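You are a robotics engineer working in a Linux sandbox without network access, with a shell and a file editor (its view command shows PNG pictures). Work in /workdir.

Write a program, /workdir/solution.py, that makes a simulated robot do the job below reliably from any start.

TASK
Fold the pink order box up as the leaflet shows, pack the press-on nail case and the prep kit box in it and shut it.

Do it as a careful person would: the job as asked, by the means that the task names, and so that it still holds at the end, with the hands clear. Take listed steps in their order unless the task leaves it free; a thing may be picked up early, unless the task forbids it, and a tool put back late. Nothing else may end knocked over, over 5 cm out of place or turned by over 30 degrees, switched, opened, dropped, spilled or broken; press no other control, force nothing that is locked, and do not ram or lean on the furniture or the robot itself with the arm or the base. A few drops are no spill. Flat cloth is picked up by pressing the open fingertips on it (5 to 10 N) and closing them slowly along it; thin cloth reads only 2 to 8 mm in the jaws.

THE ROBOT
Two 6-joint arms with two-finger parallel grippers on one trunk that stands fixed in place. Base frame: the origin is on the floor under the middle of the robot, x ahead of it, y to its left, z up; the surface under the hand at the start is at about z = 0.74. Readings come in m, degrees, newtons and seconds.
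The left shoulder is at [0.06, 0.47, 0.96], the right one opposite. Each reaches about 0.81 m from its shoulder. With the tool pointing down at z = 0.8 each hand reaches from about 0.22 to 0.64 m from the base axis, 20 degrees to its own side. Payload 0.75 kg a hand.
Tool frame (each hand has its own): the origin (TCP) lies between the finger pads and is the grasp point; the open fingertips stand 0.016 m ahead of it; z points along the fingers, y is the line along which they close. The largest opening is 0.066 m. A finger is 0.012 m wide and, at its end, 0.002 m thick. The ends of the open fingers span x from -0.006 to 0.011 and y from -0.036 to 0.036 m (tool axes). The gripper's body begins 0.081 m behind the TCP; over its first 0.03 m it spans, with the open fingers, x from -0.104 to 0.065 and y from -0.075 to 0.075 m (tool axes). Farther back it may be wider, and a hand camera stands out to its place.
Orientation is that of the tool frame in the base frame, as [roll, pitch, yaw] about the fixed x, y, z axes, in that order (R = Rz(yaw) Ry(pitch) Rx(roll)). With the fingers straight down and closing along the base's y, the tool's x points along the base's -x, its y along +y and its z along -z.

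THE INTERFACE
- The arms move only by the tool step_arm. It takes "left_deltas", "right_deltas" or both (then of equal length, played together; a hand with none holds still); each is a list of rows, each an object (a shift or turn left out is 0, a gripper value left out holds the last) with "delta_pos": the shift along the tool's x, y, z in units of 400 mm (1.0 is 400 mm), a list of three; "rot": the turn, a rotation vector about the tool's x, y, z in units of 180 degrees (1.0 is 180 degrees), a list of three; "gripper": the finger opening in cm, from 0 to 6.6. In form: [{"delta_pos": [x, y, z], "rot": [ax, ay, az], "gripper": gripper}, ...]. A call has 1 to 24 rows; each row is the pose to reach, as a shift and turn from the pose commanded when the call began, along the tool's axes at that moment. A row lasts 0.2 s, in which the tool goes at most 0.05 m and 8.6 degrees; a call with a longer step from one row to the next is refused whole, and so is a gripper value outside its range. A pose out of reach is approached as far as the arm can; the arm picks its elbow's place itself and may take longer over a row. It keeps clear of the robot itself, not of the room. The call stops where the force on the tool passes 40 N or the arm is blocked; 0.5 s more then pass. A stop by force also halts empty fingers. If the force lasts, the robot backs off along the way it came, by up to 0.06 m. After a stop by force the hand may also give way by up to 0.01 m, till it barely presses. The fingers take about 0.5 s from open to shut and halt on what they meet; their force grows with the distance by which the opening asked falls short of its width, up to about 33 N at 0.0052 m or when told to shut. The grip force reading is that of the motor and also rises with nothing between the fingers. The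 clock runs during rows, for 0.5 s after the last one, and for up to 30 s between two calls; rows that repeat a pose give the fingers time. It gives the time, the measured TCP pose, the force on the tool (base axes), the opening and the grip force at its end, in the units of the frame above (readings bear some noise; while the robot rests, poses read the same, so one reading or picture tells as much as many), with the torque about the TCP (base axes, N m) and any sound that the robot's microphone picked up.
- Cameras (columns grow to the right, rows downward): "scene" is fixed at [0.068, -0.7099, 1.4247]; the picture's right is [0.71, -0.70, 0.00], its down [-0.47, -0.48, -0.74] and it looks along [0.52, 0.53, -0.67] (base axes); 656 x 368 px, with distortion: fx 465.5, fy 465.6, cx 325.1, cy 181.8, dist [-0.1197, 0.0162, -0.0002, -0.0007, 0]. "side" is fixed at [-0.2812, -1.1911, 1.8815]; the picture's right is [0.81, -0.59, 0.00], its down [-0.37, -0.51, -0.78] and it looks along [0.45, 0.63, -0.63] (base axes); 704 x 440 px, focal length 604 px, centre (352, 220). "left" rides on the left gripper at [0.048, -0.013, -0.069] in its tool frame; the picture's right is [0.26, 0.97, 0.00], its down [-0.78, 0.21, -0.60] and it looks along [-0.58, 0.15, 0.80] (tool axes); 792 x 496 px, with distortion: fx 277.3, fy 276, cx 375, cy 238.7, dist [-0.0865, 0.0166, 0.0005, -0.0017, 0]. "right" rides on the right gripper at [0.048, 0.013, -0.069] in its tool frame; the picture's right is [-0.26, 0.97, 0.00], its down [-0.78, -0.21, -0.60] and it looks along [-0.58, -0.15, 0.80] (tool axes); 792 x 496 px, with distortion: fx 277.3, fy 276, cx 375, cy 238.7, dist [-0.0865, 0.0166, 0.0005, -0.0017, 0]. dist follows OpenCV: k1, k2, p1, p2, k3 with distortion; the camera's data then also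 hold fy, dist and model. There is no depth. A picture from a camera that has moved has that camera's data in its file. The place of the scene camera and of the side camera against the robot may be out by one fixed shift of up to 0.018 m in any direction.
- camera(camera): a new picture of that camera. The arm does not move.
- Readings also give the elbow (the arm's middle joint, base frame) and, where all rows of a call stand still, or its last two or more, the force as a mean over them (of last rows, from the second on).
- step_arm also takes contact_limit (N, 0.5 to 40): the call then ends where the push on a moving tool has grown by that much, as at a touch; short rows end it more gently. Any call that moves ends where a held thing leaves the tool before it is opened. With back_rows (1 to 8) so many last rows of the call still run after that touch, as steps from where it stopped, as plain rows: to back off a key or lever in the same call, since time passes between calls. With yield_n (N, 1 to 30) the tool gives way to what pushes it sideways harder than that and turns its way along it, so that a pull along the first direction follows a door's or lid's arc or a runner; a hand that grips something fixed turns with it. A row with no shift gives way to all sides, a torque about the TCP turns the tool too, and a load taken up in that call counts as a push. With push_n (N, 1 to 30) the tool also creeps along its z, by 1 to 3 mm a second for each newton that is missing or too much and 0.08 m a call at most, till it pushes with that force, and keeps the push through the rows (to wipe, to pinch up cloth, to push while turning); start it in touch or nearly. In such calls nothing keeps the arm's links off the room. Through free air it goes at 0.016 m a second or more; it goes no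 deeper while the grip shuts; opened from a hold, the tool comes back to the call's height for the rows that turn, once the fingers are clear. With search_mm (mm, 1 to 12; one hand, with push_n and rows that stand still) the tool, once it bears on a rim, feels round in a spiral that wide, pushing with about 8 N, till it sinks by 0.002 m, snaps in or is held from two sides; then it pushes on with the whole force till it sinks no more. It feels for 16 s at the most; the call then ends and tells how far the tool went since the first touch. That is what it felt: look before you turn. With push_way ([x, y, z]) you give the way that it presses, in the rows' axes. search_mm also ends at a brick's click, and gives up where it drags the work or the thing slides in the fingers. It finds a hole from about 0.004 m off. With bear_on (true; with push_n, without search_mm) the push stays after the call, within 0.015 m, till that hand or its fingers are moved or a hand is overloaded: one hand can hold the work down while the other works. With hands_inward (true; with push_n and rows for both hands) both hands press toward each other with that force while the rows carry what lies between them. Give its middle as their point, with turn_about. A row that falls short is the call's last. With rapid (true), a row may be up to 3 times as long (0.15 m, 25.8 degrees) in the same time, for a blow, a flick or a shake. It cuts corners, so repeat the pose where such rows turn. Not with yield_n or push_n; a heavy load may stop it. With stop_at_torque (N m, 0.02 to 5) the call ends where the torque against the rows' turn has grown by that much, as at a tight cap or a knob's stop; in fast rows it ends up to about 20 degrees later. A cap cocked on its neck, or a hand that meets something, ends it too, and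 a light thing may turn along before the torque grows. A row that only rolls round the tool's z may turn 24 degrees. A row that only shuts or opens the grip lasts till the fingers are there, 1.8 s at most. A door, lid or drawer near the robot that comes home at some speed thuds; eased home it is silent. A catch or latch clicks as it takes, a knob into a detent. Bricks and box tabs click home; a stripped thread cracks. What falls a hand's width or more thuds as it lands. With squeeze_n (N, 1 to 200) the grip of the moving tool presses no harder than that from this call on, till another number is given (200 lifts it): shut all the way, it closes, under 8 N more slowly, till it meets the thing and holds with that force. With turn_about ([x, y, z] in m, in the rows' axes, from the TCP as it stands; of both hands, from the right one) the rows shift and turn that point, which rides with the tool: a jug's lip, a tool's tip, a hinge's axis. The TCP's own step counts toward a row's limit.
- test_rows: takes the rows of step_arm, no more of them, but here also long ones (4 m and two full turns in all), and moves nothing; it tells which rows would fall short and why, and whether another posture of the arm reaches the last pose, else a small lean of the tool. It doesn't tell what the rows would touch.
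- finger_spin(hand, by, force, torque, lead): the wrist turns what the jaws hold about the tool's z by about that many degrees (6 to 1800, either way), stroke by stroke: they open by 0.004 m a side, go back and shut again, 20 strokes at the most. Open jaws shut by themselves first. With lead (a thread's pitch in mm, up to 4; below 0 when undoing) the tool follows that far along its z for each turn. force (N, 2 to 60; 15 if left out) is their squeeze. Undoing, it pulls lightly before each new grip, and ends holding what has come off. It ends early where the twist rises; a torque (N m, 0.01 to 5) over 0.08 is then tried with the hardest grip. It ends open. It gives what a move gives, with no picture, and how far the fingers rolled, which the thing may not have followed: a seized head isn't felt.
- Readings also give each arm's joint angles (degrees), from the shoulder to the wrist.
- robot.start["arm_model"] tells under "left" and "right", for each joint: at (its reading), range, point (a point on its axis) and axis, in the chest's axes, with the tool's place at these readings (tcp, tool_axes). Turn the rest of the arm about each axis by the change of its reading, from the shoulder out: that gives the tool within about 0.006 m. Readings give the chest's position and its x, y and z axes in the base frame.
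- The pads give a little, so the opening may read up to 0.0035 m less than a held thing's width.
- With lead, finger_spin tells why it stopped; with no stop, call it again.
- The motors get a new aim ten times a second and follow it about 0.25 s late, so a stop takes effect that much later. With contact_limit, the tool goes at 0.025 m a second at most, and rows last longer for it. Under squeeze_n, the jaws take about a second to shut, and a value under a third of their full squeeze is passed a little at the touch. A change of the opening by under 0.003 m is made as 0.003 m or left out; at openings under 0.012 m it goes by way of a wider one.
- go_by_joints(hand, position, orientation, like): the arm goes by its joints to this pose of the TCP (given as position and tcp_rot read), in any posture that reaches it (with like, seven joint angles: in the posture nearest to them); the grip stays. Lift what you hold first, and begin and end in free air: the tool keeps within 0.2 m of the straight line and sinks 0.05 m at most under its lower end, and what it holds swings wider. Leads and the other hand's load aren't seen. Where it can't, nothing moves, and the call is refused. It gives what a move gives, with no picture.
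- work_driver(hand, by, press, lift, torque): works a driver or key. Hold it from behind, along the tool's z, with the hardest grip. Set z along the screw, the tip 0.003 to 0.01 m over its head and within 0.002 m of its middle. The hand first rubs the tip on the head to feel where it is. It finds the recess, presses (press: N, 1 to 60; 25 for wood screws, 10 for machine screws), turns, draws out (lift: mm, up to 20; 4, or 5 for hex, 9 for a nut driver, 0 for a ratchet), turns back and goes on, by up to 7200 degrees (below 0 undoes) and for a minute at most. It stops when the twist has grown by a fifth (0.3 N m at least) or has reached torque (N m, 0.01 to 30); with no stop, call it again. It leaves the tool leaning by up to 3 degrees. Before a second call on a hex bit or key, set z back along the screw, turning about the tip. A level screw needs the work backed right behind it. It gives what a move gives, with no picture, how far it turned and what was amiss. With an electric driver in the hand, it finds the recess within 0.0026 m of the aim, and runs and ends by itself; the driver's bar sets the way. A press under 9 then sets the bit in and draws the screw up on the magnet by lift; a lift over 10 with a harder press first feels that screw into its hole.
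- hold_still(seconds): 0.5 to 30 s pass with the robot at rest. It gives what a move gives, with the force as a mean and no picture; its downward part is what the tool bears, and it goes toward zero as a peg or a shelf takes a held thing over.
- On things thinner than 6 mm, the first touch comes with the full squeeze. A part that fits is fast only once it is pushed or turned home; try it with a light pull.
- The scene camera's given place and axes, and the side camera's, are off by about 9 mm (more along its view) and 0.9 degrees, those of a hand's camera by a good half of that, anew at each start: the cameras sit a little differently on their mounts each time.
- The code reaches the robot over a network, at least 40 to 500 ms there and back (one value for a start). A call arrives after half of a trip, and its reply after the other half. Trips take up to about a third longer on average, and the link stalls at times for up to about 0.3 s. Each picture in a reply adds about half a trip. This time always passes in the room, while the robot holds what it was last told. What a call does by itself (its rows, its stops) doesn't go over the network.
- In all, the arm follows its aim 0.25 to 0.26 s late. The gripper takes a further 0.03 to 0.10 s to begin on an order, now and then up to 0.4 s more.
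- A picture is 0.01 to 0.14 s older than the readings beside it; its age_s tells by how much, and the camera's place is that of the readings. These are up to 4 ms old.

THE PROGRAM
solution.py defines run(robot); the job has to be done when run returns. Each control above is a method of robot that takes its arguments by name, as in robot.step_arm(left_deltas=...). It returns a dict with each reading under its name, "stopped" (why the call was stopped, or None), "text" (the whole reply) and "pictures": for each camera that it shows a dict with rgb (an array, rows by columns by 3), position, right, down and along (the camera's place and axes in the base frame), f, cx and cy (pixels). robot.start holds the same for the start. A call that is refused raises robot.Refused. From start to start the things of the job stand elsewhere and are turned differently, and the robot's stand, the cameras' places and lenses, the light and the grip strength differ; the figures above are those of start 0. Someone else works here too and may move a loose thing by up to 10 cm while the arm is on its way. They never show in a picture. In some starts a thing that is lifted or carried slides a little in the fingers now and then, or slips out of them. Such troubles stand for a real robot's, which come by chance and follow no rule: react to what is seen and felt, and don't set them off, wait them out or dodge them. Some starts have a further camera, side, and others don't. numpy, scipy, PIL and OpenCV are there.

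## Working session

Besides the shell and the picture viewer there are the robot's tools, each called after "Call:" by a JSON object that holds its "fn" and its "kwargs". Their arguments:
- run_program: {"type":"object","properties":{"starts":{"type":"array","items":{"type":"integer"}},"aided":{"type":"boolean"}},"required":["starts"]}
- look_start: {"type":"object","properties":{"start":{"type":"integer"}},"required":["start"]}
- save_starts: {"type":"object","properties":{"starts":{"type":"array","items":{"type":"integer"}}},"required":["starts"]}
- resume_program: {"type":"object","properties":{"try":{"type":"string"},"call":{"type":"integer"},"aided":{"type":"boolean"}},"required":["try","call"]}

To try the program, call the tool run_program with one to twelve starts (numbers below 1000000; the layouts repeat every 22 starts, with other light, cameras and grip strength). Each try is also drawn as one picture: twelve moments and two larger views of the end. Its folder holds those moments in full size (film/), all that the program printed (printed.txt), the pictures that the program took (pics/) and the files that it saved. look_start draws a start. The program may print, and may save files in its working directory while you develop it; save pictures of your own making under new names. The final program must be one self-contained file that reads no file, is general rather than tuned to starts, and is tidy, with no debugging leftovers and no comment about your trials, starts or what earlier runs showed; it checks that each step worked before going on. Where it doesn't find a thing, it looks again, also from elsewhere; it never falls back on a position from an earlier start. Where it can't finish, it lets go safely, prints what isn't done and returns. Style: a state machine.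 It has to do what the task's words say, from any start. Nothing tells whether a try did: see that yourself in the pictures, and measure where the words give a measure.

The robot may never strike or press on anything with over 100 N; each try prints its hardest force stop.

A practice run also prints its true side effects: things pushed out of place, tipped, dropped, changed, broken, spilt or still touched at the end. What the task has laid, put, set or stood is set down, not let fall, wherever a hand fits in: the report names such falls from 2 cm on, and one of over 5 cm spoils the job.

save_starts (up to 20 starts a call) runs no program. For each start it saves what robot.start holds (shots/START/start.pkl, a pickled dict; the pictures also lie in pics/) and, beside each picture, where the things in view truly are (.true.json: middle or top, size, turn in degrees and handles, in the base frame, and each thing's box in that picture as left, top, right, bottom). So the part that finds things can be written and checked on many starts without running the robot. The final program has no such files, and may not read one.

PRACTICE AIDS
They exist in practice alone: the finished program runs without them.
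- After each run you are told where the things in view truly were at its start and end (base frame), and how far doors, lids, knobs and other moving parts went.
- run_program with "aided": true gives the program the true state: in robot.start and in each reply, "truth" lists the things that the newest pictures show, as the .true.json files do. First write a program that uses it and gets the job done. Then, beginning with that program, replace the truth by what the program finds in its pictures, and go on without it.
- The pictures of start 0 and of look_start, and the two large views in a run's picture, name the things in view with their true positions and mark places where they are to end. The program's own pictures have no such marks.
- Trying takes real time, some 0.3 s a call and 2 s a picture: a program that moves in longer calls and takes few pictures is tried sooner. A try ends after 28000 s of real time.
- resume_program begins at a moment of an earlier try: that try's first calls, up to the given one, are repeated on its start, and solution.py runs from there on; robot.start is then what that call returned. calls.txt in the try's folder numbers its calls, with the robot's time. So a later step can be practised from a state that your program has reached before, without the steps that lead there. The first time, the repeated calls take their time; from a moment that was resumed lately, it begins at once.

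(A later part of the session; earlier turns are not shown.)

```bash
cd /workdir/runs; grep -vE "SIGHT|STEP" 056_start12/log.txt | cut -c1-200 | sed -n 1,40p; grep -h "MOVED" 056_*/log.txt | cut -c1-120; for s in 16 0 7 3 12 10; do grep STEP 056_start$s/log.txt | awk '{c[$4]++; if(!($4 in o)){o[$4]=++n; k[n]=$4}} END{for(i=1;i<=n;i++) printf "%s:%d ",substr(k[i],1,5),c[k[i]]; print ""}'; done
```

```text
[0 0] FIND nail case (308.5 136.2 -3.0) true (287.0 140.0 3.0)
[0 0]   override
[0 0] FIND prep kit box (352.6 142.8 -6.0) true (361.0 140.0 -5.0)
[11 34] FIND board (306.3 141.9 2.0) true (319.2 133.8 0.3)
[11 34]   override
[11 34] FIND nail case (293.6 138.7 4.0) true (281.2 133.6 3.3)
[11 34]   override
[11 34] FIND prep kit box (365.5 143.0 176.0) true (355.2 134.0 -4.7)
[11 34]   override
[14 42] FIND board (320.6 137.4 -179.0) true (320.0 136.1 0.2)
[14 42] FIND nail case (283.2 134.6 3.0) true (282.0 136.0 3.2)
[14 42] FIND prep kit box (354.4 137.9 175.0) true (356.0 136.1 -4.8)
[20 57] FIND board (325.4 286.2 -177.0) true (323.6 284.1 2.2)
[20 57] FIND nail case (287.2 281.2 6.0) true (285.6 282.0 5.2)
[20 57] FIND prep kit box (358.0 287.6 178.0) true (359.6 285.2 -2.8)
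[63 226] LOOK true (320.8 8.9 -1.5) rs=88 rfe=-13 rbe=-13 | err (-0.2 -0.4 0.1)  sup 670 1.2s 
[80 293] LOOK true (322.8 10.0 -1.5) ls=91 rs=87 lfe=-28 rfe=-13 lbe=-28 rbe=-13 | err (0.3 -0.4 -0.6)  sup 621 1.1s 
[90 319] LOOK true (349.1 -19.8 -90.5) ls=91 rs=86 lfe=-28 rfe=-13 lbe=-28 rbe=-13 | err (0.1 0.0 0.3) iw-4 sup 688 0.4s 
[116 404] LOOK true (346.0 -18.8 -89.5) ls=89 rs=88 lfe=85 rfe=86 lbe=-28 rbe=-13 | err (-0.8 0.9 0.2) f+3 sup 652 1.1s 
[142 487] LOOK true (346.1 -20.8 -89.5) ls=88 rs=88 lfe=85 rfe=86 lbe=84 rbe=85 | err (-0.7 0.4 -0.1)  sup 633 1.2s 
[161 545] LOOK true (347.1 -20.8 -89.5) fw=40 wt=46 ls=89 rs=88 lfe=85 rfe=86 lbe=84 rbe=81 | err (-0.8 1.1 -0.5) wt-24 iw+21 sup 493 0.9s 
[171 577] ODD inner_wall1379 {'stopped': 'stopped in row 3 (left hand): the held thing left the tool; the commanded pose is now the measured one'}
[186 606] LOOK true (345.1 -19.8 -89.5) fw=90 wt=70 iw=109 ls=90 rs=90 lfe=90 rfe=90 lbe=84 rbe=81 | err (1.0 -0.4 -0.6) wt+28 iw-19 lfe-13 rfe-9 sup 465 1.8s 
[211 672] LOOK true (342.1 -20.9 -90.5) fw=90 wt=74 iw=105 bw=16 f=53 ls=89 rs=88 lfe=90 rfe=90 lbe=84 rbe=85 | err (0.2 0.8 0.1) wt-6 iw+3 sup 332 1.4s 
[221 699] LOOK true (318.9 0.9 0.5) fw=90 wt=75 iw=104 bw=15 f=53 ls=89 rs=89 lfe=90 rfe=90 lbe=84 rbe=85 | err (0.1 0.1 -0.4) wt-3 rfe-9 rw+3 sup 432 0.6s 
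[236 750] LOOK true (318.9 -2.1 1.5) fw=90 wt=77 iw=102 bw=14 f=53 ls=89 rs=89 lfe=90 rfe=90 lbe=84 rbe=85 lw=93 | err (0.0 1.0 -0.3) wt-3 rfe-9 lw-101 rw+3 sup 441 0.8s 
[252 803] LOOK true (317.9 0.9 0.5) fw=90 wt=77 iw=102 bw=13 f=52 ls=89 rs=89 lfe=90 rfe=90 lbe=84 rbe=85 lw=93 rw=92 | err (0.1 -0.2 -0.1)  sup 412 0.7s 
[255 816] FIND nail case (286.8 285.2 6.0) true (284.3 284.6 5.5)
[264 836] FIND nail case (298.9 2.1 1.0) true (298.9 1.7 1.5)
[266 840] FIND prep kit box (358.1 290.1 -2.0) true (358.3 288.3 -2.5)
[275 860] FIND prep kit box (348.8 4.5 1.0) true (349.9 3.2 0.5)
[278 871] ODD shut1526/turn_by_front1398/grip_front1391/reach1032/travel867 {'stopped': 'stopped in row 9 (left hand): the force on the tool passed its limit at 48 N (the readings are from after the s
[278 871] PRINT Setback while trying to shut the lid: stopped in row 9 (left hand): the force on the tool passed its limit at 48 N (the readings are from after the stop); the commanded pose is now the
[278 871] SETBACK at  true (322.0 -5.0 0.0) fw=90 wt=88 iw=91 bw=13 f=52 ls=89 rs=89 lfe=90 rfe=90 lbe=84 rbe=85 lw=93 rw=92
[281 876] ODD shut1526/turn_by_front1398/grip_front1391/reach1032/travel867 {'stopped': 'stopped in row 7 (left hand): the force on the tool passed its limit at 46 N (the readings are from after the s
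[281 876] PRINT Setback while trying to shut the lid: stopped in row 7 (left hand): the force on the tool passed its limit at 46 N (the readings are from after the stop); the commanded pose is now the
[281 876] SETBACK at  true (325.0 -8.0 -1.0) fw=90 wt=90 iw=89 bw=13 f=52 ls=89 rs=89 lfe=90 rfe=90 lbe=84 rbe=85 lw=93 rw=92
[284 882] ODD shut1526/turn_by_front1398/grip_front1391/reach1032/travel867 {'stopped': 'stopped in row 6 (left hand): the force on the tool passed its limit at 40 N (the readings are from after the s
[284 882] PRINT Setback while trying to shut the lid: stopped in row 6 (left hand): the force on the tool passed its limit at 40 N (the readings are from after the stop); the commanded pose is now the
[284 882] SETBACK at  true (324.0 -4.0 -2.0) fw=90 wt=90 iw=89 bw=13 f=52 ls=89 rs=89 lfe=90 rfe=90 lbe=84 rbe=85 lw=92 rw=92
SURVE:1 CLEAR:2 FETCH:2 SIDES:3 EARS:3 FRONT:5 INNER:2 BACK_:2 WINGS:4 PACK:5 SHUT:6 
SURVE:1 CLEAR:2 FETCH:3 SIDES:4 EARS:3 FRONT:4 INNER:2 BACK_:2 WINGS:4 PACK:5 SHUT:6 
SURVE:1 CLEAR:2 FETCH:3 SIDES:4 EARS:3 FRONT:3 INNER:2 BACK_:2 WINGS:4 PACK:5 SHUT:6 
SURVE:1 CLEAR:2 FETCH:3 SIDES:3 EARS:3 FRONT:3 INNER:2 BACK_:2 WINGS:4 PACK:5 SHUT:6 
SURVE:1 CLEAR:2 FETCH:2 SIDES:3 EARS:3 FRONT:2 INNER:2 BACK_:2 WINGS:4 PACK:5 SHUT:6 
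SURVE:1 CLEAR:2 FETCH:2 SIDES:4 EARS:4 FRONT:3 INNER:6 
```

```bash
cd /workdir/runs; grep -H "heard" 056_*/log.txt | cut -c5-120; grep -h "END" 056_*/log.txt | sed 's/.*real/real/' | tr '\n' ' '; echo; for s in 16 0 7 3 10; do echo == $s; grep -E "LOOK" 056_start$s/log.txt | grep -E "fw=" | sed -E 's/(ls|rs|lfe|rfe|lbe|rbe)=[-0-9]+ //g; s/LOOK true//' | cut -c1-130 | head -6; done; cd ../dev; python3 cl.py 56 12 162 186 | cut -c1-150
```

```text
start0/log.txt:[259 836] ODD back_wall1427 {'heard': 'click, click'}
start12/log.txt:[278 871] ODD shut1526/turn_by_front1398/grip_front1391/reach1032/travel867 {'stopped': 'stopped in 
start16/log.txt:[246 780] ODD back_wall1427 {'heard': 'click, click'}
start3/log.txt:[206 703] ODD inner_wall1385 {'heard': 'click, click'}
start7/log.txt:[241 843] ODD back_wall1427 {'heard': 'click, click'}
real 1878 real 1606 real 1520 real 1742 real 1722 real 1875 
== 16
[211 686]  (347.1 -24.9 -89.4) fw=50 wt=43 iw=11 | err (-0.2 1.1 -0.8) wt-16 iw+15 lfe-3 sup 426 0.6s 
[235 744]  (345.1 -22.9 -89.4) fw=90 wt=76 iw=103 | err (0.7 0.4 -0.3) wt+21 iw-13 lfe-15 rfe-13 sup 448 1.8s 
[260 812]  (343.1 -22.9 -89.4) fw=90 wt=79 iw=100 bw=16 f=53 | err (0.8 -0.1 -0.9) wt-5 sup 325 1.1s 
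[270 839]  (316.9 0.8 -0.4) fw=90 wt=80 iw=99 bw=16 f=53 | err (0.1 0.3 0.0) fw+3 rw+4 sup 364 0.5s 
[286 892]  (315.9 -0.2 0.6) fw=90 wt=80 iw=99 bw=14 f=53 lw=94 | err (0.5 0.1 -0.5) fw+3 lw-103 sup 402 0.8s 
[302 946]  (314.9 1.8 -0.4) fw=90 wt=80 iw=99 bw=13 f=53 lw=94 rw=93 | err (0.6 0.6 -0.4)  sup 393 0.8s 
== 0
[223 740]  (351.6 -19.8 -89.5) fw=50 wt=48 | err (0.3 1.0 0.1) fw-49 wt-34 iw+12 rfe+3 sup 452 1.0s 
[248 799]  (354.6 -17.9 -89.5) fw=90 wt=76 iw=103 | err (1.0 1.1 -0.1) wt+21 iw-13 lfe-13 rfe-13 sup 448 1.7s 
[273 868]  (352.6 -19.9 -90.5) fw=90 wt=80 iw=99 bw=17 f=53 | err (1.0 0.9 0.1) wt-6 sup 319 1.2s 
[283 895]  (317.8 1.4 -0.5) fw=90 wt=80 iw=99 bw=16 f=53 | err (1.7 -0.6 0.0) wt-3 lfe-8 rfe-9 rw+3 sup 451 0.5s 
[299 948]  (316.8 -3.6 0.5) fw=90 wt=80 iw=99 bw=14 f=52 lw=90 | err (1.7 -0.5 0.2) wt-3 iw-3 lfe-9 rfe-9 sup 467 0.8s 
[315 1001]  (314.8 -0.5 -0.5) fw=90 wt=80 iw=99 bw=13 f=52 lw=90 rw=92 | err (1.9 0.1 0.5) iw-3 lfe-8 rfe-9 sup 457 0.8s 
== 7
[205 742]  (353.9 -18.9 -89.2) fw=40 wt=40 | err (0.2 1.5 -0.4) wt-20 iw+16 f+3 sup 506 1.0s 
[230 805]  (354.9 -15.9 -89.2) fw=90 wt=78 iw=101 | err (1.3 0.5 -0.2) wt+19 iw-11 f+3 lfe-13 rfe-14 sup 491 1.6s 
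[255 876]  (353.9 -16.9 -89.2) fw=90 wt=80 iw=100 bw=16 f=53 | err (1.4 0.5 -0.4) wt-3 sup 362 0.9s 
[265 906]  (319.0 1.2 -0.2) fw=90 wt=80 iw=99 bw=15 f=53 | err (-0.1 -1.4 0.1) rfe-9 sup 475 0.6s 
[281 962]  (317.9 -1.8 0.8) fw=90 wt=80 iw=99 bw=14 f=53 lw=94 | err (0.5 -0.5 -0.3) rfe-9 sup 504 0.8s 
[297 1018]  (317.0 1.2 -0.2) fw=90 wt=80 iw=99 bw=13 f=53 lw=94 rw=92 | err (0.0 -1.2 -0.0)  sup 463 0.8s 
== 3
[188 654]  (350.1 -23.9 -89.7) fw=39 wt=44 | err (1.0 1.9 -0.0) wt-23 iw+20 sup 478 1.0s 
[213 717]  (349.1 -22.9 -88.7) fw=90 wt=80 iw=99 | err (1.8 2.1 -0.7) wt+16 iw-8 lfe-15 rfe-14 sup 473 1.8s 
[238 790]  (347.1 -25.9 -89.7) fw=90 wt=80 iw=99 bw=16 f=53 | err (1.8 1.9 -0.4)  sup 355 1.4s 
[248 819]  (316.0 -1.1 0.3) fw=90 wt=81 iw=98 bw=15 f=53 | err (1.1 -0.6 -0.9) fw+3 sup 394 0.5s 
[264 875]  (314.0 -5.1 1.3) fw=90 wt=81 iw=98 bw=14 f=53 lw=93 | err (1.2 -0.8 -0.8) fw+3 sup 430 0.9s 
[280 931]  (312.0 -1.1 0.3) fw=90 wt=81 iw=98 bw=13 f=53 lw=93 rw=92 | err (0.9 -0.8 -0.4) fw+3 rw-99 sup 421 0.6s 
== 10
[199 650]  (371.7 -8.5 -95.2) fw=39 wt=31 iw=10 | err (-0.3 0.4 -0.5) wt-12 iw+8 f+3 sup 509 1.0s 
[225 710]  (368.7 -7.6 -94.2) fw=52 wt=53 iw=64 | err (-0.0 -0.5 -0.4) wt-30 iw+27 f+3 lfe+8 rfe+7 sup 454 1.6s 
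[248 762]  (362.6 -0.7 -92.2) fw=52 wt=48 iw=70 | err (-0.3 0.2 -0.3) wt-25 iw+22 f+3 lfe+9 rfe+6 sup 465 1.4s 
[272 814]  (355.5 3.2 -91.2) fw=52 wt=46 iw=71 lid=3 | err (-0.4 -0.3 0.0) wt-23 iw+20 f+3 lfe+12 rfe+6 sup 460 1.7s 
[295 866]  (350.4 9.2 -90.2) fw=52 wt=46 iw=71 lid=4 | err (-0.5 0.5 0.0) wt-23 iw+20 f+3 lfe+9 rfe+6 sup 452 1.6s 
[318 916]  (344.2 26.1 -88.2) fw=52 wt=46 iw=72 lid=4 | err (-0.6 0.2 0.3) wt-19 iw+16 f+3 lfe+6 rfe+6 sup 524 1.0s 
162 hold_down1053/press873 B351,-20,-90 L(-150,0,171.4) e(0,-1,1) w66 R(103,1,25.5) e(-1,1,1) w0 fw=40 wt=46 ls=89 rs=87 lfe=85 rfe=86 lbe=84 rbe=81
163 hold_down1053/press874 B351,-20,-90 R(105,1,4.7) e(1,1,-0) w0 
164 reach1032              B351,-20,-90 L(-157,2,115.4) e(0,-1,62) w66 
165 reach1032              B351,-20,-90 L(-156,3,55.5) e(1,1,2) w66 
166                        B351,-20,-90 L(-53,1,64.5) e(-1,-0,-0) w66 fw=85 wt=56 bw=2 lfe=89 rfe=89
167                        B351,-20,-90 L(-48,2,56.3) e(0,0,-1) w60 fw=90 wt=67 iw=4 bw=-0 rfe=94
168                        B351,-20,-90 L(-46,2,50.9) e(1,1,2) w53 wt=82 iw=8
169                        B351,-20,-90 L(-45,3,38.9) e(2,1,5) w47 wt=98 iw=22 rs=90 rfe=93
170                        B351,-20,-90 L(-48,4,9.2) e(3,2,4) w40 iw=49 rfe=91
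171                        B351,-21,-91 L(-56,3,6.3) e(1,3,1) w28 wt=89 iw=74 rfe=90
172                        B351,-21,-91 L(-56,3,5.8) e(1,2,0) w28 
173                        B350,-21,-90 L(-57,4,7.1) e(3,1,1) w21 R(104,1,4.7) e(1,-0,-0) w0 wt=81 iw=87
174                        B350,-21,-91 L(-63,3,6.1) e(2,1,0) w8 wt=71 iw=109
175 wait760                B350,-21,-91 
176                        B350,-21,-91 L(-68,0,15.2) e(-3,-1,-4) w25 
177 pinch1041              B349,-19,-90 L(-63,1,16.6) e(0,-3,-3) w8 R(105,0,4.8) e(0,-2,0) w0 
178                        B349,-19,-90 L(-63,1,14.6) e(0,-3,2) w8 
179                        B349,-19,-90 L(-63,1,17.9) e(0,-3,-1) w8 
180 let_go1047             B349,-19,-90 L(-65,3,17.6) e(-1,-0,-1) w30 
181 let_go1048             B349,-19,-90 L(-64,5,74.6) e(-1,1,-4) w30 
182 look1090/retire1063    B349,-19,-90 L(-64,5,75.5) e(-0,1,-3) w30 R(104,0,22.2) e(-1,-2,-3) w0 
183 look1090/retire1063    B349,-19,-90 L(-143,3,170.3) e(7,-1,0) w66 R(151,1,171.6) e(1,-1,2) w66 
184 look1090/retire1063    B349,-19,-90 L(-149,5,172.6) e(1,1,3) w66 
```

```bash
cd /workdir; ls; wc -l src/*; cat src/a_model.py
```

```text
dev
pics
runs
shots
solution.py
src
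start0
v.png
v2.png
  193 src/a_model.py
  338 src/b_vision.py
   67 src/c_things.py
  338 src/d_arms.py
  653 src/e_job.py
  131 src/z_dev.py
 1720 total
"""Fold the pink order box, pack the nail case and the prep kit in it, and shut it.

Lengths are in mm, angles in degrees (joint angles in radians), forces in N.
Poses are 4 x 4 matrices. The table frame is the robot's base frame, moved up to the table top.
The box frame lies under the middle of the box's floor: u toward the lid, v to the left, z up.
"""
import copy
import re
from collections import Counter, namedtuple
from enum import Enum

import cv2
import numpy as np
from scipy.optimize import least_squares
from scipy.spatial.transform import Rotation

LEFT, RIGHT = 1, -1
NAME = {LEFT: "left", RIGHT: "right"}
TABLE_TOP = np.array([0.0, 0.0, 740.0])
X, Y, Z = np.eye(3)


class Setback(Exception):
    """A step did not go as planned; it may be tried again after a new look."""


class GiveUp(Exception):
    """The job cannot be finished."""


# ---------------------------------------------------------------- geometry

def sin(angle):
    return np.sin(np.radians(angle))


def cos(angle):
    return np.cos(np.radians(angle))


def wrap(angle, period=360):
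    return (angle + period / 2) % period - period / 2


def unit(vector):
    vector = np.asarray(vector, float)
    return vector / (np.linalg.norm(vector, axis=-1, keepdims=True) + 1e-12)


def rotation(vector):
    return cv2.Rodrigues(np.array(vector, float))[0]


def rotvec(matrix):
    return Rotation.from_matrix(matrix).as_rotvec()


def about(axis, angle):
    return rotation(axis * np.radians(angle))


def pose(turn=np.eye(3), place=(0, 0, 0)):
    result = np.eye(4)
    result[:3, :3], result[:3, 3] = turn, place
    return result


def shift(x=0.0, y=0.0, z=0.0):
    return pose(place=(x, y, z))


def flat_pose(x, y, yaw):
    return pose(about(Z, yaw), (x, y, 0))


def yaw_of(frame):
    return np.degrees(np.arctan2(frame[1, 0], frame[0, 0]))


def pivot(turn, centre):
    return pose(turn, centre - turn @ centre)


def inverse(frame):
    return pose(frame[:3, :3].T, -frame[:3, :3].T @ frame[:3, 3])


def apply(frame, points):
    return np.asarray(points, float) @ frame[:3, :3].T + frame[:3, 3]


def between(first, last, part):
    turn = first[:3, :3] @ rotation(rotvec(first[:3, :3].T @ last[:3, :3]) * part)
    return pose(turn, first[:3, 3] + (last - first)[:3, 3] * part)


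def offset(first, last):
    """Shift and rotation vector that lead from one pose to another."""
    return np.r_[(last - first)[:3, 3], rotvec(last[:3, :3] @ first[:3, :3].T)]


def apart(first, last):
    change = offset(first, last)
    return np.linalg.norm(change[:3]), np.degrees(np.linalg.norm(change[3:]))


# ---------------------------------------------------------------- the card

HALF_CARD = 1.25
Panel = namedtuple("Panel", "parent hinge cuts corners")


def die_cut():
    """The panels of the flat blank. A hinge runs so that a turn about it folds the panel in."""
    def mirror(line):
        return [(u, -v) for u, v in line]

    def across(parent, u, half, cuts=(), corners=()):
        way = np.sign(u)
        return Panel(parent, [(u, way * half), (u, -way * half)],
                     list(cuts) + [mirror(cut) for cut in cuts], list(corners) + mirror(corners))

    panels = {
        "floor": Panel(None, [], [], [(u, v) for u in (-66.7, 66.7) for v in (-86.5, 86.5)]),
        "front wall": across("floor", -66.7, 86.5, [[(-66.7, 89), (-123.6, 89)]]),
        "wall top": across("front wall", -123.6, 84.5, corners=[(-130.3, 84.3)]),
        "inner wall": across("wall top", -130.3, 84.3, [[(-130.3, 84.3), (-186, 82), (-186, 65)],
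                                                        [(-189, 64), (-189, 33)], [(-186, 32), (-186, 0)]]),
        "back wall": across("floor", 66.7, 86.5, [[(66.7, 87.5), (123.7, 87.5)]]),
        "lid": across("back wall", 123.7, 82, corners=[(246.9, 82)]),
        "flap": across("lid", 246.9, 76, [[(246.9, 76), (294.5, 66), (294.5, 0)]]),
    }
    ear = [(63.3, 142.3), (104, 142.3), (122.7, 132.8), (122.7, 90.5), (63.3, 90.5)]
    wing = [(134, 94), (140, 102), (158, 117.5), (184, 131), (222, 131), (238, 83)]
    left = {
        "side": ("floor", [(-63.3, 86.5), (63.3, 86.5)], [(-63.3, 144), (63.3, 144)]),
        "front ear": ("side", [(-63.3, 90.5), (-63.3, 142.3)], [(-u, v) for u, v in ear]),
        "back ear": ("side", [(63.3, 142.3), (63.3, 90.5)], ear),
        "wing": ("lid", [(131.5, 82), (238, 82)], wing),
    }
    for name, (parent, hinge, cut) in left.items():
        prefix = parent == "side"
        panels["left " + name] = Panel("left " * prefix + parent, hinge, [cut], [])
        panels["right " + name] = Panel("right " * prefix + parent, mirror(hinge)[::-1], [mirror(cut)], [])
    return panels


PANELS = die_cut()
HINGES = [name for name in PANELS if name != "floor"]


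def on_card(points):
    """Points of the flat blank, in the card's middle plane."""
    return np.c_[np.array(points, float), np.full(len(points), HALF_CARD)]


HINGE_LINES = {name: on_card(PANELS[name].hinge) for name in HINGES}


def panel_frames(angles):
    """For each panel, the motion from its place in the flat blank to its folded place."""
    frames = {"floor": np.eye(4)}
    for name in HINGES:
        frames[name] = frames[PANELS[name].parent]
        if angles.get(name):
            start, end = HINGE_LINES[name]
            frames[name] = frames[name] @ pivot(about(unit(end - start), angles[name]), start)
    return frames


def card_point(angles, panel, u, v, inward=0.0):
    """Where a point of the flat blank lies in the box frame once the hinges stand at these angles."""
    return apply(panel_frames(angles)[panel], (u, v, HALF_CARD + inward))


class Box:
    """What is known of the box: its place in the table frame and the angle of each hinge."""

    def __init__(self, place):
        self.place = place
        self.angles = dict.fromkeys(HINGES, 0.0)

    def changed(self, angles=(), place=None):
        other = copy.deepcopy(self)
        other.angles.update(angles)
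        other.place = self.place if place is None else place
        return other

    def frames(self):
        return self.place @ np.array(list(panel_frames(self.angles).values()))

    def point(self, panel, u, v):
        return card_point(self.angles, panel, u, v)
```

```bash
cd /workdir; cat src/d_arms.py
```

```text
# ---------------------------------------------------------------- the arms

FINGERTIP = np.array([3.5, 0.0, 16.0])      # midway between the fingertips, in the tool frame
WRIST = 200                                 # how far the wrist's centre lies behind the TCP
FINGERS_DOWN = np.diag([-1.0, 1.0, -1.0])
WIDE_OPEN, FULL_SQUEEZE = 66, 200
NO_FORCE = np.zeros(3)
JOINTS = [0, 1, 3, 4, 5, 6]                 # the third joint of the readings never turns
STIFFNESS = np.array([200, 265, 240, 50, 140, 10]) * 1000.0     # N mm per radian
FRICTION = np.radians([0.18, 1.08, 0.53, 0.15, 0.3, 0.15])      # how far a joint trails its aim
DROOP = np.radians([0, -0.52, 0.08, 0, 0, 0])
LEEWAY = np.radians([0.08, 0.35, 0.2, 0, 0.1, 0])               # how far the last two may be adapted

# An arm's errors: joint zeros (6), sag (3), tool place (3), camera tilt (3), base tilt (3), base place (3).
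USUAL_ERRORS = np.r_[np.zeros(6), np.radians([0.2, -0.7, -0.4]), np.zeros(12)]
ERROR_SPREAD = np.r_[np.radians([0.7, 0.7, 0.9, 1.2, 1.5, 3, 0.4, 0.7, 0.4]), 1.5, 1.5, 2,
                     np.radians([0.4] * 3 + [0.25] * 3), 2, 2, 2]


def tip(point, turn, finger=0.0):
    """The tool pose that puts a fingertip, so far along the tool's y from the middle, on the point."""
    return pose(turn, np.asarray(point, float) - turn @ (FINGERTIP + finger * Y))


def pressing(tool, force):
    return tool, -force * Z


def lean(hand, tilt, spin, heading=0):
    """Fingers down and tilted toward the other arm; the jaws close across that way at spin 0, along it at 90."""
    return about(Z, heading - 90 * hand) @ about(Y, -tilt) @ FINGERS_DOWN @ about(Z, -hand * spin)


def tool_axes(fingers, camera_side):
    z = unit(fingers)
    x = unit(camera_side - z * (camera_side @ z))
    return np.column_stack([x, np.cross(z, x), z])


class Arm:
    """One arm: where its hand really is, and what to command so that it gets where it should."""

    def __init__(self, start, hand):
        self.name = NAME[hand]
        model = start["arm_model"][self.name]
        chest = pose(np.array(start["chest axes"]).T, np.array(start["chest position"]) * 1000 - TABLE_TOP)
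        self.zero, self.limits = (np.radians(np.array(model[key])[JOINTS]) for key in ("at", "range"))
        self.centres = apply(chest, np.array([model["point"][joint] for joint in JOINTS]) * 1000)
        self.axes = unit(np.array([model["axis"][joint] for joint in JOINTS]) @ chest[:3, :3].T)
        self.tool = chest @ pose(Rotation.from_matrix(np.array(model["tool_axes"]).T).as_matrix(),
                                 np.array(model["tcp"]) * 1000)
        self.errors, self.friction, self.droop = USUAL_ERRORS, FRICTION, DROOP
        self.read(start)
        self.mount = inverse(self.reading) @ View(start["pictures"][self.name]).camera
        self.command = self.wanted = self.reading
        self.grip = WIDE_OPEN
        self.planned, self.force, self.windup, self.trend = self.joints, NO_FORCE, np.zeros(6), np.zeros(6)

    def chain(self, joints):
        """The tool's pose by the maker's model, and the joints' axes and centres."""
        frame, axes, centres = np.eye(4), [], []
        for axis, centre, angle in zip(self.axes, self.centres, joints - self.zero):
            axes.append(frame[:3, :3] @ axis)
            centres.append(apply(frame, centre))
            frame = frame @ pivot(rotation(axis * angle), centre)
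        return frame @ self.tool, np.array(axes), np.array(centres)

    def jacobian(self, joints, point=np.zeros(3)):
        tool, axes, centres = self.chain(joints)
        return np.vstack([np.cross(axes, apply(tool, point) - centres).T, axes.T])

    def read(self, reply):
        """Take in a reply; the joint angles are sharpened by the finer reading of the tool's pose."""
        turn = Rotation.from_euler("xyz", reply[self.name + "_tcp_rot"], degrees=True).as_matrix()
        self.reading = pose(turn, np.array(reply[self.name + "_position"]) * 1000 - TABLE_TOP)
        self.opening = reply[self.name + "_gripper_width"] * 1000
        joints = np.radians(np.array(reply[self.name + "_joint angles"])[JOINTS])
        weights = np.array([10, 10, 10, 1500, 1500, 1500])
        slopes = np.vstack([self.jacobian(joints) * weights[:, None], 1000 * np.eye(6)])
        misses = np.r_[offset(self.chain(joints)[0], self.reading) * weights, np.zeros(6)]
        self.joints = joints + np.linalg.lstsq(slopes, misses, rcond=None)[0]

    def actual(self, joints, errors=None):
        """The true pose of the tool at these joint readings."""
        errors = self.errors if errors is None else errors
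        tool, axes, centres = self.chain(joints)
        levers = [(centres[4] - centres[1]) / 400, (centres[4] - centres[2]) / 300, tool[:3, 2]]
        sag = np.zeros(6)
        sag[[1, 2, 4]] = errors[6:9] * np.cross(levers, axes[[1, 2, 4]])[:, 2]
        base = shift(*errors[18:21]) @ pivot(rotation(errors[15:18]), centres[1])
        return base @ self.chain(joints + errors[:6] + sag)[0] @ shift(*errors[9:12])

    def camera(self, joints, errors=None):
        errors = self.errors if errors is None else errors
        return self.actual(joints, errors) @ pivot(rotation(errors[12:15]), FINGERTIP) @ self.mount

    def solve(self, goal, joints):
        for _ in range(40):
            miss = offset(self.actual(joints), goal) * [1, 1, 1, 500, 500, 500]
            if np.abs(miss).max() < 0.03:
                break
            slopes = self.jacobian(joints) * np.array([1, 1, 1, 500, 500, 500])[:, None]
            step = slopes.T @ np.linalg.solve(slopes @ slopes.T + 5 * np.eye(6), miss)
            joints = joints + step * min(1, 0.3 / np.abs(step).max())
        return joints, np.abs(miss).max()

    def allowed(self, joints, miss):
        inside = (joints > self.limits[:, 0] + 0.02) & (joints < self.limits[:, 1] - 0.02)
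        if miss > 2 or not inside.all() or joints[2] < 0.3:
            raise Setback(f"the {self.name} arm cannot reach its place")
        return joints

    def posture(self, goal):
        """Joint angles for a pose far from the present one."""
        hanging = pose(FINGERS_DOWN, apply(goal, -WRIST * Z) - WRIST * Z)
        joints, miss = self.solve(goal, self.solve(hanging, self.zero)[0])
        return self.allowed(wrap(joints, 2 * np.pi), miss)

    def aim(self, goal, force):
        """The command under which the soft joints settle at the goal while the fingertip pushes with this force."""
        joints = self.allowed(*self.solve(goal, self.planned))
        windup = self.jacobian(joints, FINGERTIP)[:3].T @ force / STIFFNESS
        self.trend = np.clip(self.trend + (joints + windup - self.planned - self.windup) / np.radians(0.08), -1, 1)
        self.planned, self.windup, self.force = joints, windup, force
        self.wanted = self.chain(joints + windup + self.trend * self.friction + self.droop)[0]
        return self.wanted

    def adapt(self, before):
        """After a move through free air, adapt friction and droop to how far each joint fell short."""
        telling = (np.abs(self.trend) > 0.99) & ((self.joints - before) * self.trend > np.radians(0.1))
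        short = np.clip((self.planned - self.joints) * telling, -0.02, 0.02) / 4
        self.friction = np.clip(self.friction + short * self.trend, FRICTION - LEEWAY, FRICTION + LEEWAY)
        self.droop = np.clip(self.droop + short, DROOP - LEEWAY, DROOP + LEEWAY)

    def forget_plan(self):
        self.planned, self.force, self.windup, self.wanted = self.joints, NO_FORCE, np.zeros(6), self.command
        self.trend = np.clip(-self.droop / self.friction, -1, 1)

    def goal(self):
        return self.actual(self.planned)

    def hand(self):
        return self.actual(self.joints)


class Rig:
    """Both arms and the cameras."""

    def __init__(self, robot):
        self.robot = robot
        self.arms = {hand: Arm(robot.start, hand) for hand in NAME}
        self.heard = ""

    def take_in(self, reply):
        for arm in self.arms.values():
            arm.read(reply)
        self.heard += str(reply.get("heard") or "")

    def wait(self, seconds):
        self.take_in(self.robot.hold_still(seconds=seconds))

    def view(self, hand, slack=(1.5, 0.4)):
        arm = self.arms[hand]
        picture = self.robot.camera(camera=arm.name)["pictures"][arm.name]
        return View(picture, slack).moved(arm.camera(arm.joints))

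    def move(self, paths, grips=None, pace=25, rest=1, squeeze=None, carrying=False):
        """Play a list of poses, or of (pose, force) pairs, for each hand given; pace is in mm per row."""
        steps = {hand: self.subdivide(self.arms[hand], path, pace) for hand, path in paths.items()}
        rows = [{hand: self.arms[hand].command for hand in paths}]
        try:
            for index in range(max(map(len, steps.values())) + rest):
                row = {hand: self.arms[hand].aim(*own[min(index, len(own) - 1)]) for hand, own in steps.items()}
                rows += self.bridge(rows[-1], row)
        except Setback:
            for hand in paths:
                self.arms[hand].forget_plan()
            raise
        grips = {hand: grip for hand, grip in (grips or {}).items() if grip is not None}
        for hand, grip in grips.items():
            self.arms[hand].grip = grip
        self.send(rows[1:], grips, {} if squeeze is None else {"squeeze_n": squeeze}, carrying)

    @staticmethod
    def subdivide(arm, path, pace):
        steps = [(arm.goal(), arm.force)]
        for waypoint in path:
            start, first_force = steps[-1]
            end, last_force = waypoint if isinstance(waypoint, tuple) else (waypoint, NO_FORCE)
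            length, angle = apart(start, end)
            count = int(max(length / pace, angle / 6, np.linalg.norm(last_force - first_force) / 4) * 0.999) + 1
            steps += [(between(start, end, part), first_force + (last_force - first_force) * part)
                      for part in np.arange(1, count + 1) / count]
        return steps[1:]

    @staticmethod
    def bridge(first, last):
        """Rows that lead from one row to another in steps that the robot accepts."""
        count = int(max(np.max(np.divide(apart(first[hand], last[hand]), (47, 8.2))) for hand in last)) + 1
        return [{hand: between(first[hand], last[hand], part) for hand in last}
                for part in np.arange(1, count + 1) / count]

    def send(self, rows, grips, options, carrying):
        interruptions = 0
        while rows:
            call = {NAME[hand] + "_deltas": [self.delta(hand, row[hand], grips.get(hand)) for row in rows[:24]]
                    for hand in rows[0]}
            reply = self.robot.step_arm(**call, **options)
            self.take_in(reply)
            if any("out of reach" in key for key in reply):
                self.resume_control()
                raise Setback("an arm fell short of its place")
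            if not reply["stopped"]:
                for hand, command in rows[:24][-1].items():
                    self.arms[hand].command = command
                rows = rows[24:]
                continue

            # A stop sets the commands of both arms to where they stand.
            for arm in self.arms.values():
                arm.command = arm.reading
            interruptions += 1
            stop = re.search(r"row (\d+).*held thing", reply["stopped"])
            if carrying or not stop or interruptions > 4:
                for arm in self.arms.values():
                    arm.forget_plan()
                raise Setback(reply["stopped"])
            still = {hand: arm.wanted for hand, arm in self.arms.items()}
            rows = [{**still, **row} for row in rows[int(stop.group(1)) - 1:]]
            rows[:1] = self.bridge({hand: arm.command for hand, arm in self.arms.items()}, rows[0])

    def resume_control(self):
        """Command each arm outright to where it stands, when it is not known what it was last told."""
        for arm in self.arms.values():
            arm.command = arm.reading
            try:
                self.take_in(self.robot.go_by_joints(
                    hand=arm.name, position=((arm.command[:3, 3] + TABLE_TOP) / 1000).tolist(),
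                    orientation=Rotation.from_matrix(arm.command[:3, :3]).as_euler("xyz", degrees=True).tolist(),
                    like=np.insert(np.degrees(arm.joints), 2, 0).tolist()))
            except self.robot.Refused as reason:
                print(f"The {arm.name} arm goes on from its reading: {reason}")
            arm.forget_plan()

    def delta(self, hand, command, grip):
        step = inverse(self.arms[hand].command) @ command
        row = {"delta_pos": (step[:3, 3] / 400).tolist(), "rot": (rotvec(step[:3, :3]) / np.pi).tolist()}
        return row if grip is None else {**row, "gripper": float(grip) / 10}

    def travel(self, goals, height, grips=None):
        """Lift each hand to the height, swing it over by its joints and lower it to its goal."""
        def raised(tool):
            return shift(z=max(height - apply(tool, FINGERTIP)[2], 0)) @ tool

        pressing = {hand: self.arms[hand].goal() for hand in goals if self.arms[hand].force.any()}
        if pressing:    # jaws that open while they press would drag the card along
            self.move({hand: [tool, shift(z=20) @ tool] for hand, tool in pressing.items()}, rest=0)
        paths = {}
        for hand, goal in goals.items():
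            arm = self.arms[hand]
            first = arm.allowed(*arm.solve(raised(arm.goal()), arm.planned))
            last = arm.posture(raised(goal))
            length, angle = apart(arm.actual(first), arm.actual(last))
            count = int(max(length / 38, angle / 7.5, np.degrees(np.abs(last - first).max()) / 10)) + 2
            paths[hand] = [raised(arm.actual(joints)) for joints in np.linspace(first, last, count)] + [goal]
        before = {hand: self.arms[hand].joints for hand in goals}
        self.move(paths, grips, pace=42, rest=2)
        for hand in goals:
            self.arms[hand].adapt(before[hand])

    def press(self, touches, force, height):
        """Set the shut fingers down at these poses with this force; return the poses where they came to bear."""
        self.travel({hand: shift(z=20) @ tool for hand, tool in touches.items()}, height, dict.fromkeys(touches, 0))
        self.move({hand: [tool, pressing(tool, force)] for hand, tool in touches.items()}, pace=8)
        misses = {hand: (self.arms[hand].hand() - tool)[2, 3] for hand, tool in touches.items()}
        if max(map(abs, misses.values())) > 9:
            raise Setback("the fingers do not bear where they should")
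        if max(map(abs, misses.values())) > 2.5:
            touches = {hand: shift(z=misses[hand]) @ tool for hand, tool in touches.items()}
            self.move({hand: [pressing(tool, force)] for hand, tool in touches.items()})
        return touches


class Calibration:
    """Learns the arms' errors from hand camera pictures of the flat blank."""

    def __init__(self, rig):
        self.rig = rig
        self.mounts = {hand: [] for hand in NAME}
        self.sightings = []
        self.lay = 0            # counts the places where the blank has lain

    def count(self, hand):
        return sum(sighting[0] == hand for sighting in self.sightings)

    def sight(self, hand, blank):
        """Take one more picture into account, and return the blank where it now seems to lie."""
        arm, known = self.rig.arms[hand], self.count(hand) >= 2
        view = self.rig.view(hand, (10, 3))
        mount, clarity = camera_mount(view, arm.mount, arm.opening)
        if clarity > 0.6:
            self.mounts[hand].append(mount[:3, 3])
            arm.mount = pose(mount[:3, :3], np.median(self.mounts[hand], 0))
        view = view.moved(arm.camera(arm.joints))
        fit = resect(view, blank)
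        if fit is None:
            return blank
        camera = inverse(blank.place) @ fit.views[0].camera
        if apart(view.camera @ inverse(camera), blank.place)[0] > (20 if known else 70):
            self.lay += 1
        doubt = np.linalg.inv(fit.certainty[-6:, -6:] + 1e-6 * np.eye(6)) + np.diag([0.5 ** 2] * 3 + [0.002 ** 2] * 3)
        self.sightings.append((hand, arm.joints, camera, np.linalg.inv(np.linalg.cholesky(doubt)), self.lay))
        return blank.changed(place=self.adjust()[self.lay])

    def adjust(self):
        """Fit the errors of both arms, and the places where the blank has lain, to all sightings."""
        arms, lays = self.rig.arms, {}
        for hand, joints, camera, _, lay in self.sightings:
            guess = arms[hand].camera(joints) @ inverse(camera)
            lays[lay] = *guess[:2, 3], yaw_of(guess)

        def unpack(values):
            errors = dict(zip(arms, USUAL_ERRORS + values[:42].reshape(2, 21) * ERROR_SPREAD))
            return errors, {lay: flat_pose(*row) for lay, row in zip(lays, values[42:].reshape(-1, 3))}

        def misses(values):
            errors, places = unpack(values)
            return np.concatenate([values[:42]] + [
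                weights @ offset(places[lay] @ camera, arms[hand].camera(joints, errors[hand]))
                for hand, joints, camera, weights, lay in self.sightings])

        start = [(arm.errors - USUAL_ERRORS) / ERROR_SPREAD for arm in arms.values()] + list(lays.values())
        errors, places = unpack(least_squares(misses, np.concatenate(start), method="lm", max_nfev=200).x)
        for hand, arm in arms.items():
            arm.errors = errors[hand]
        return places
```

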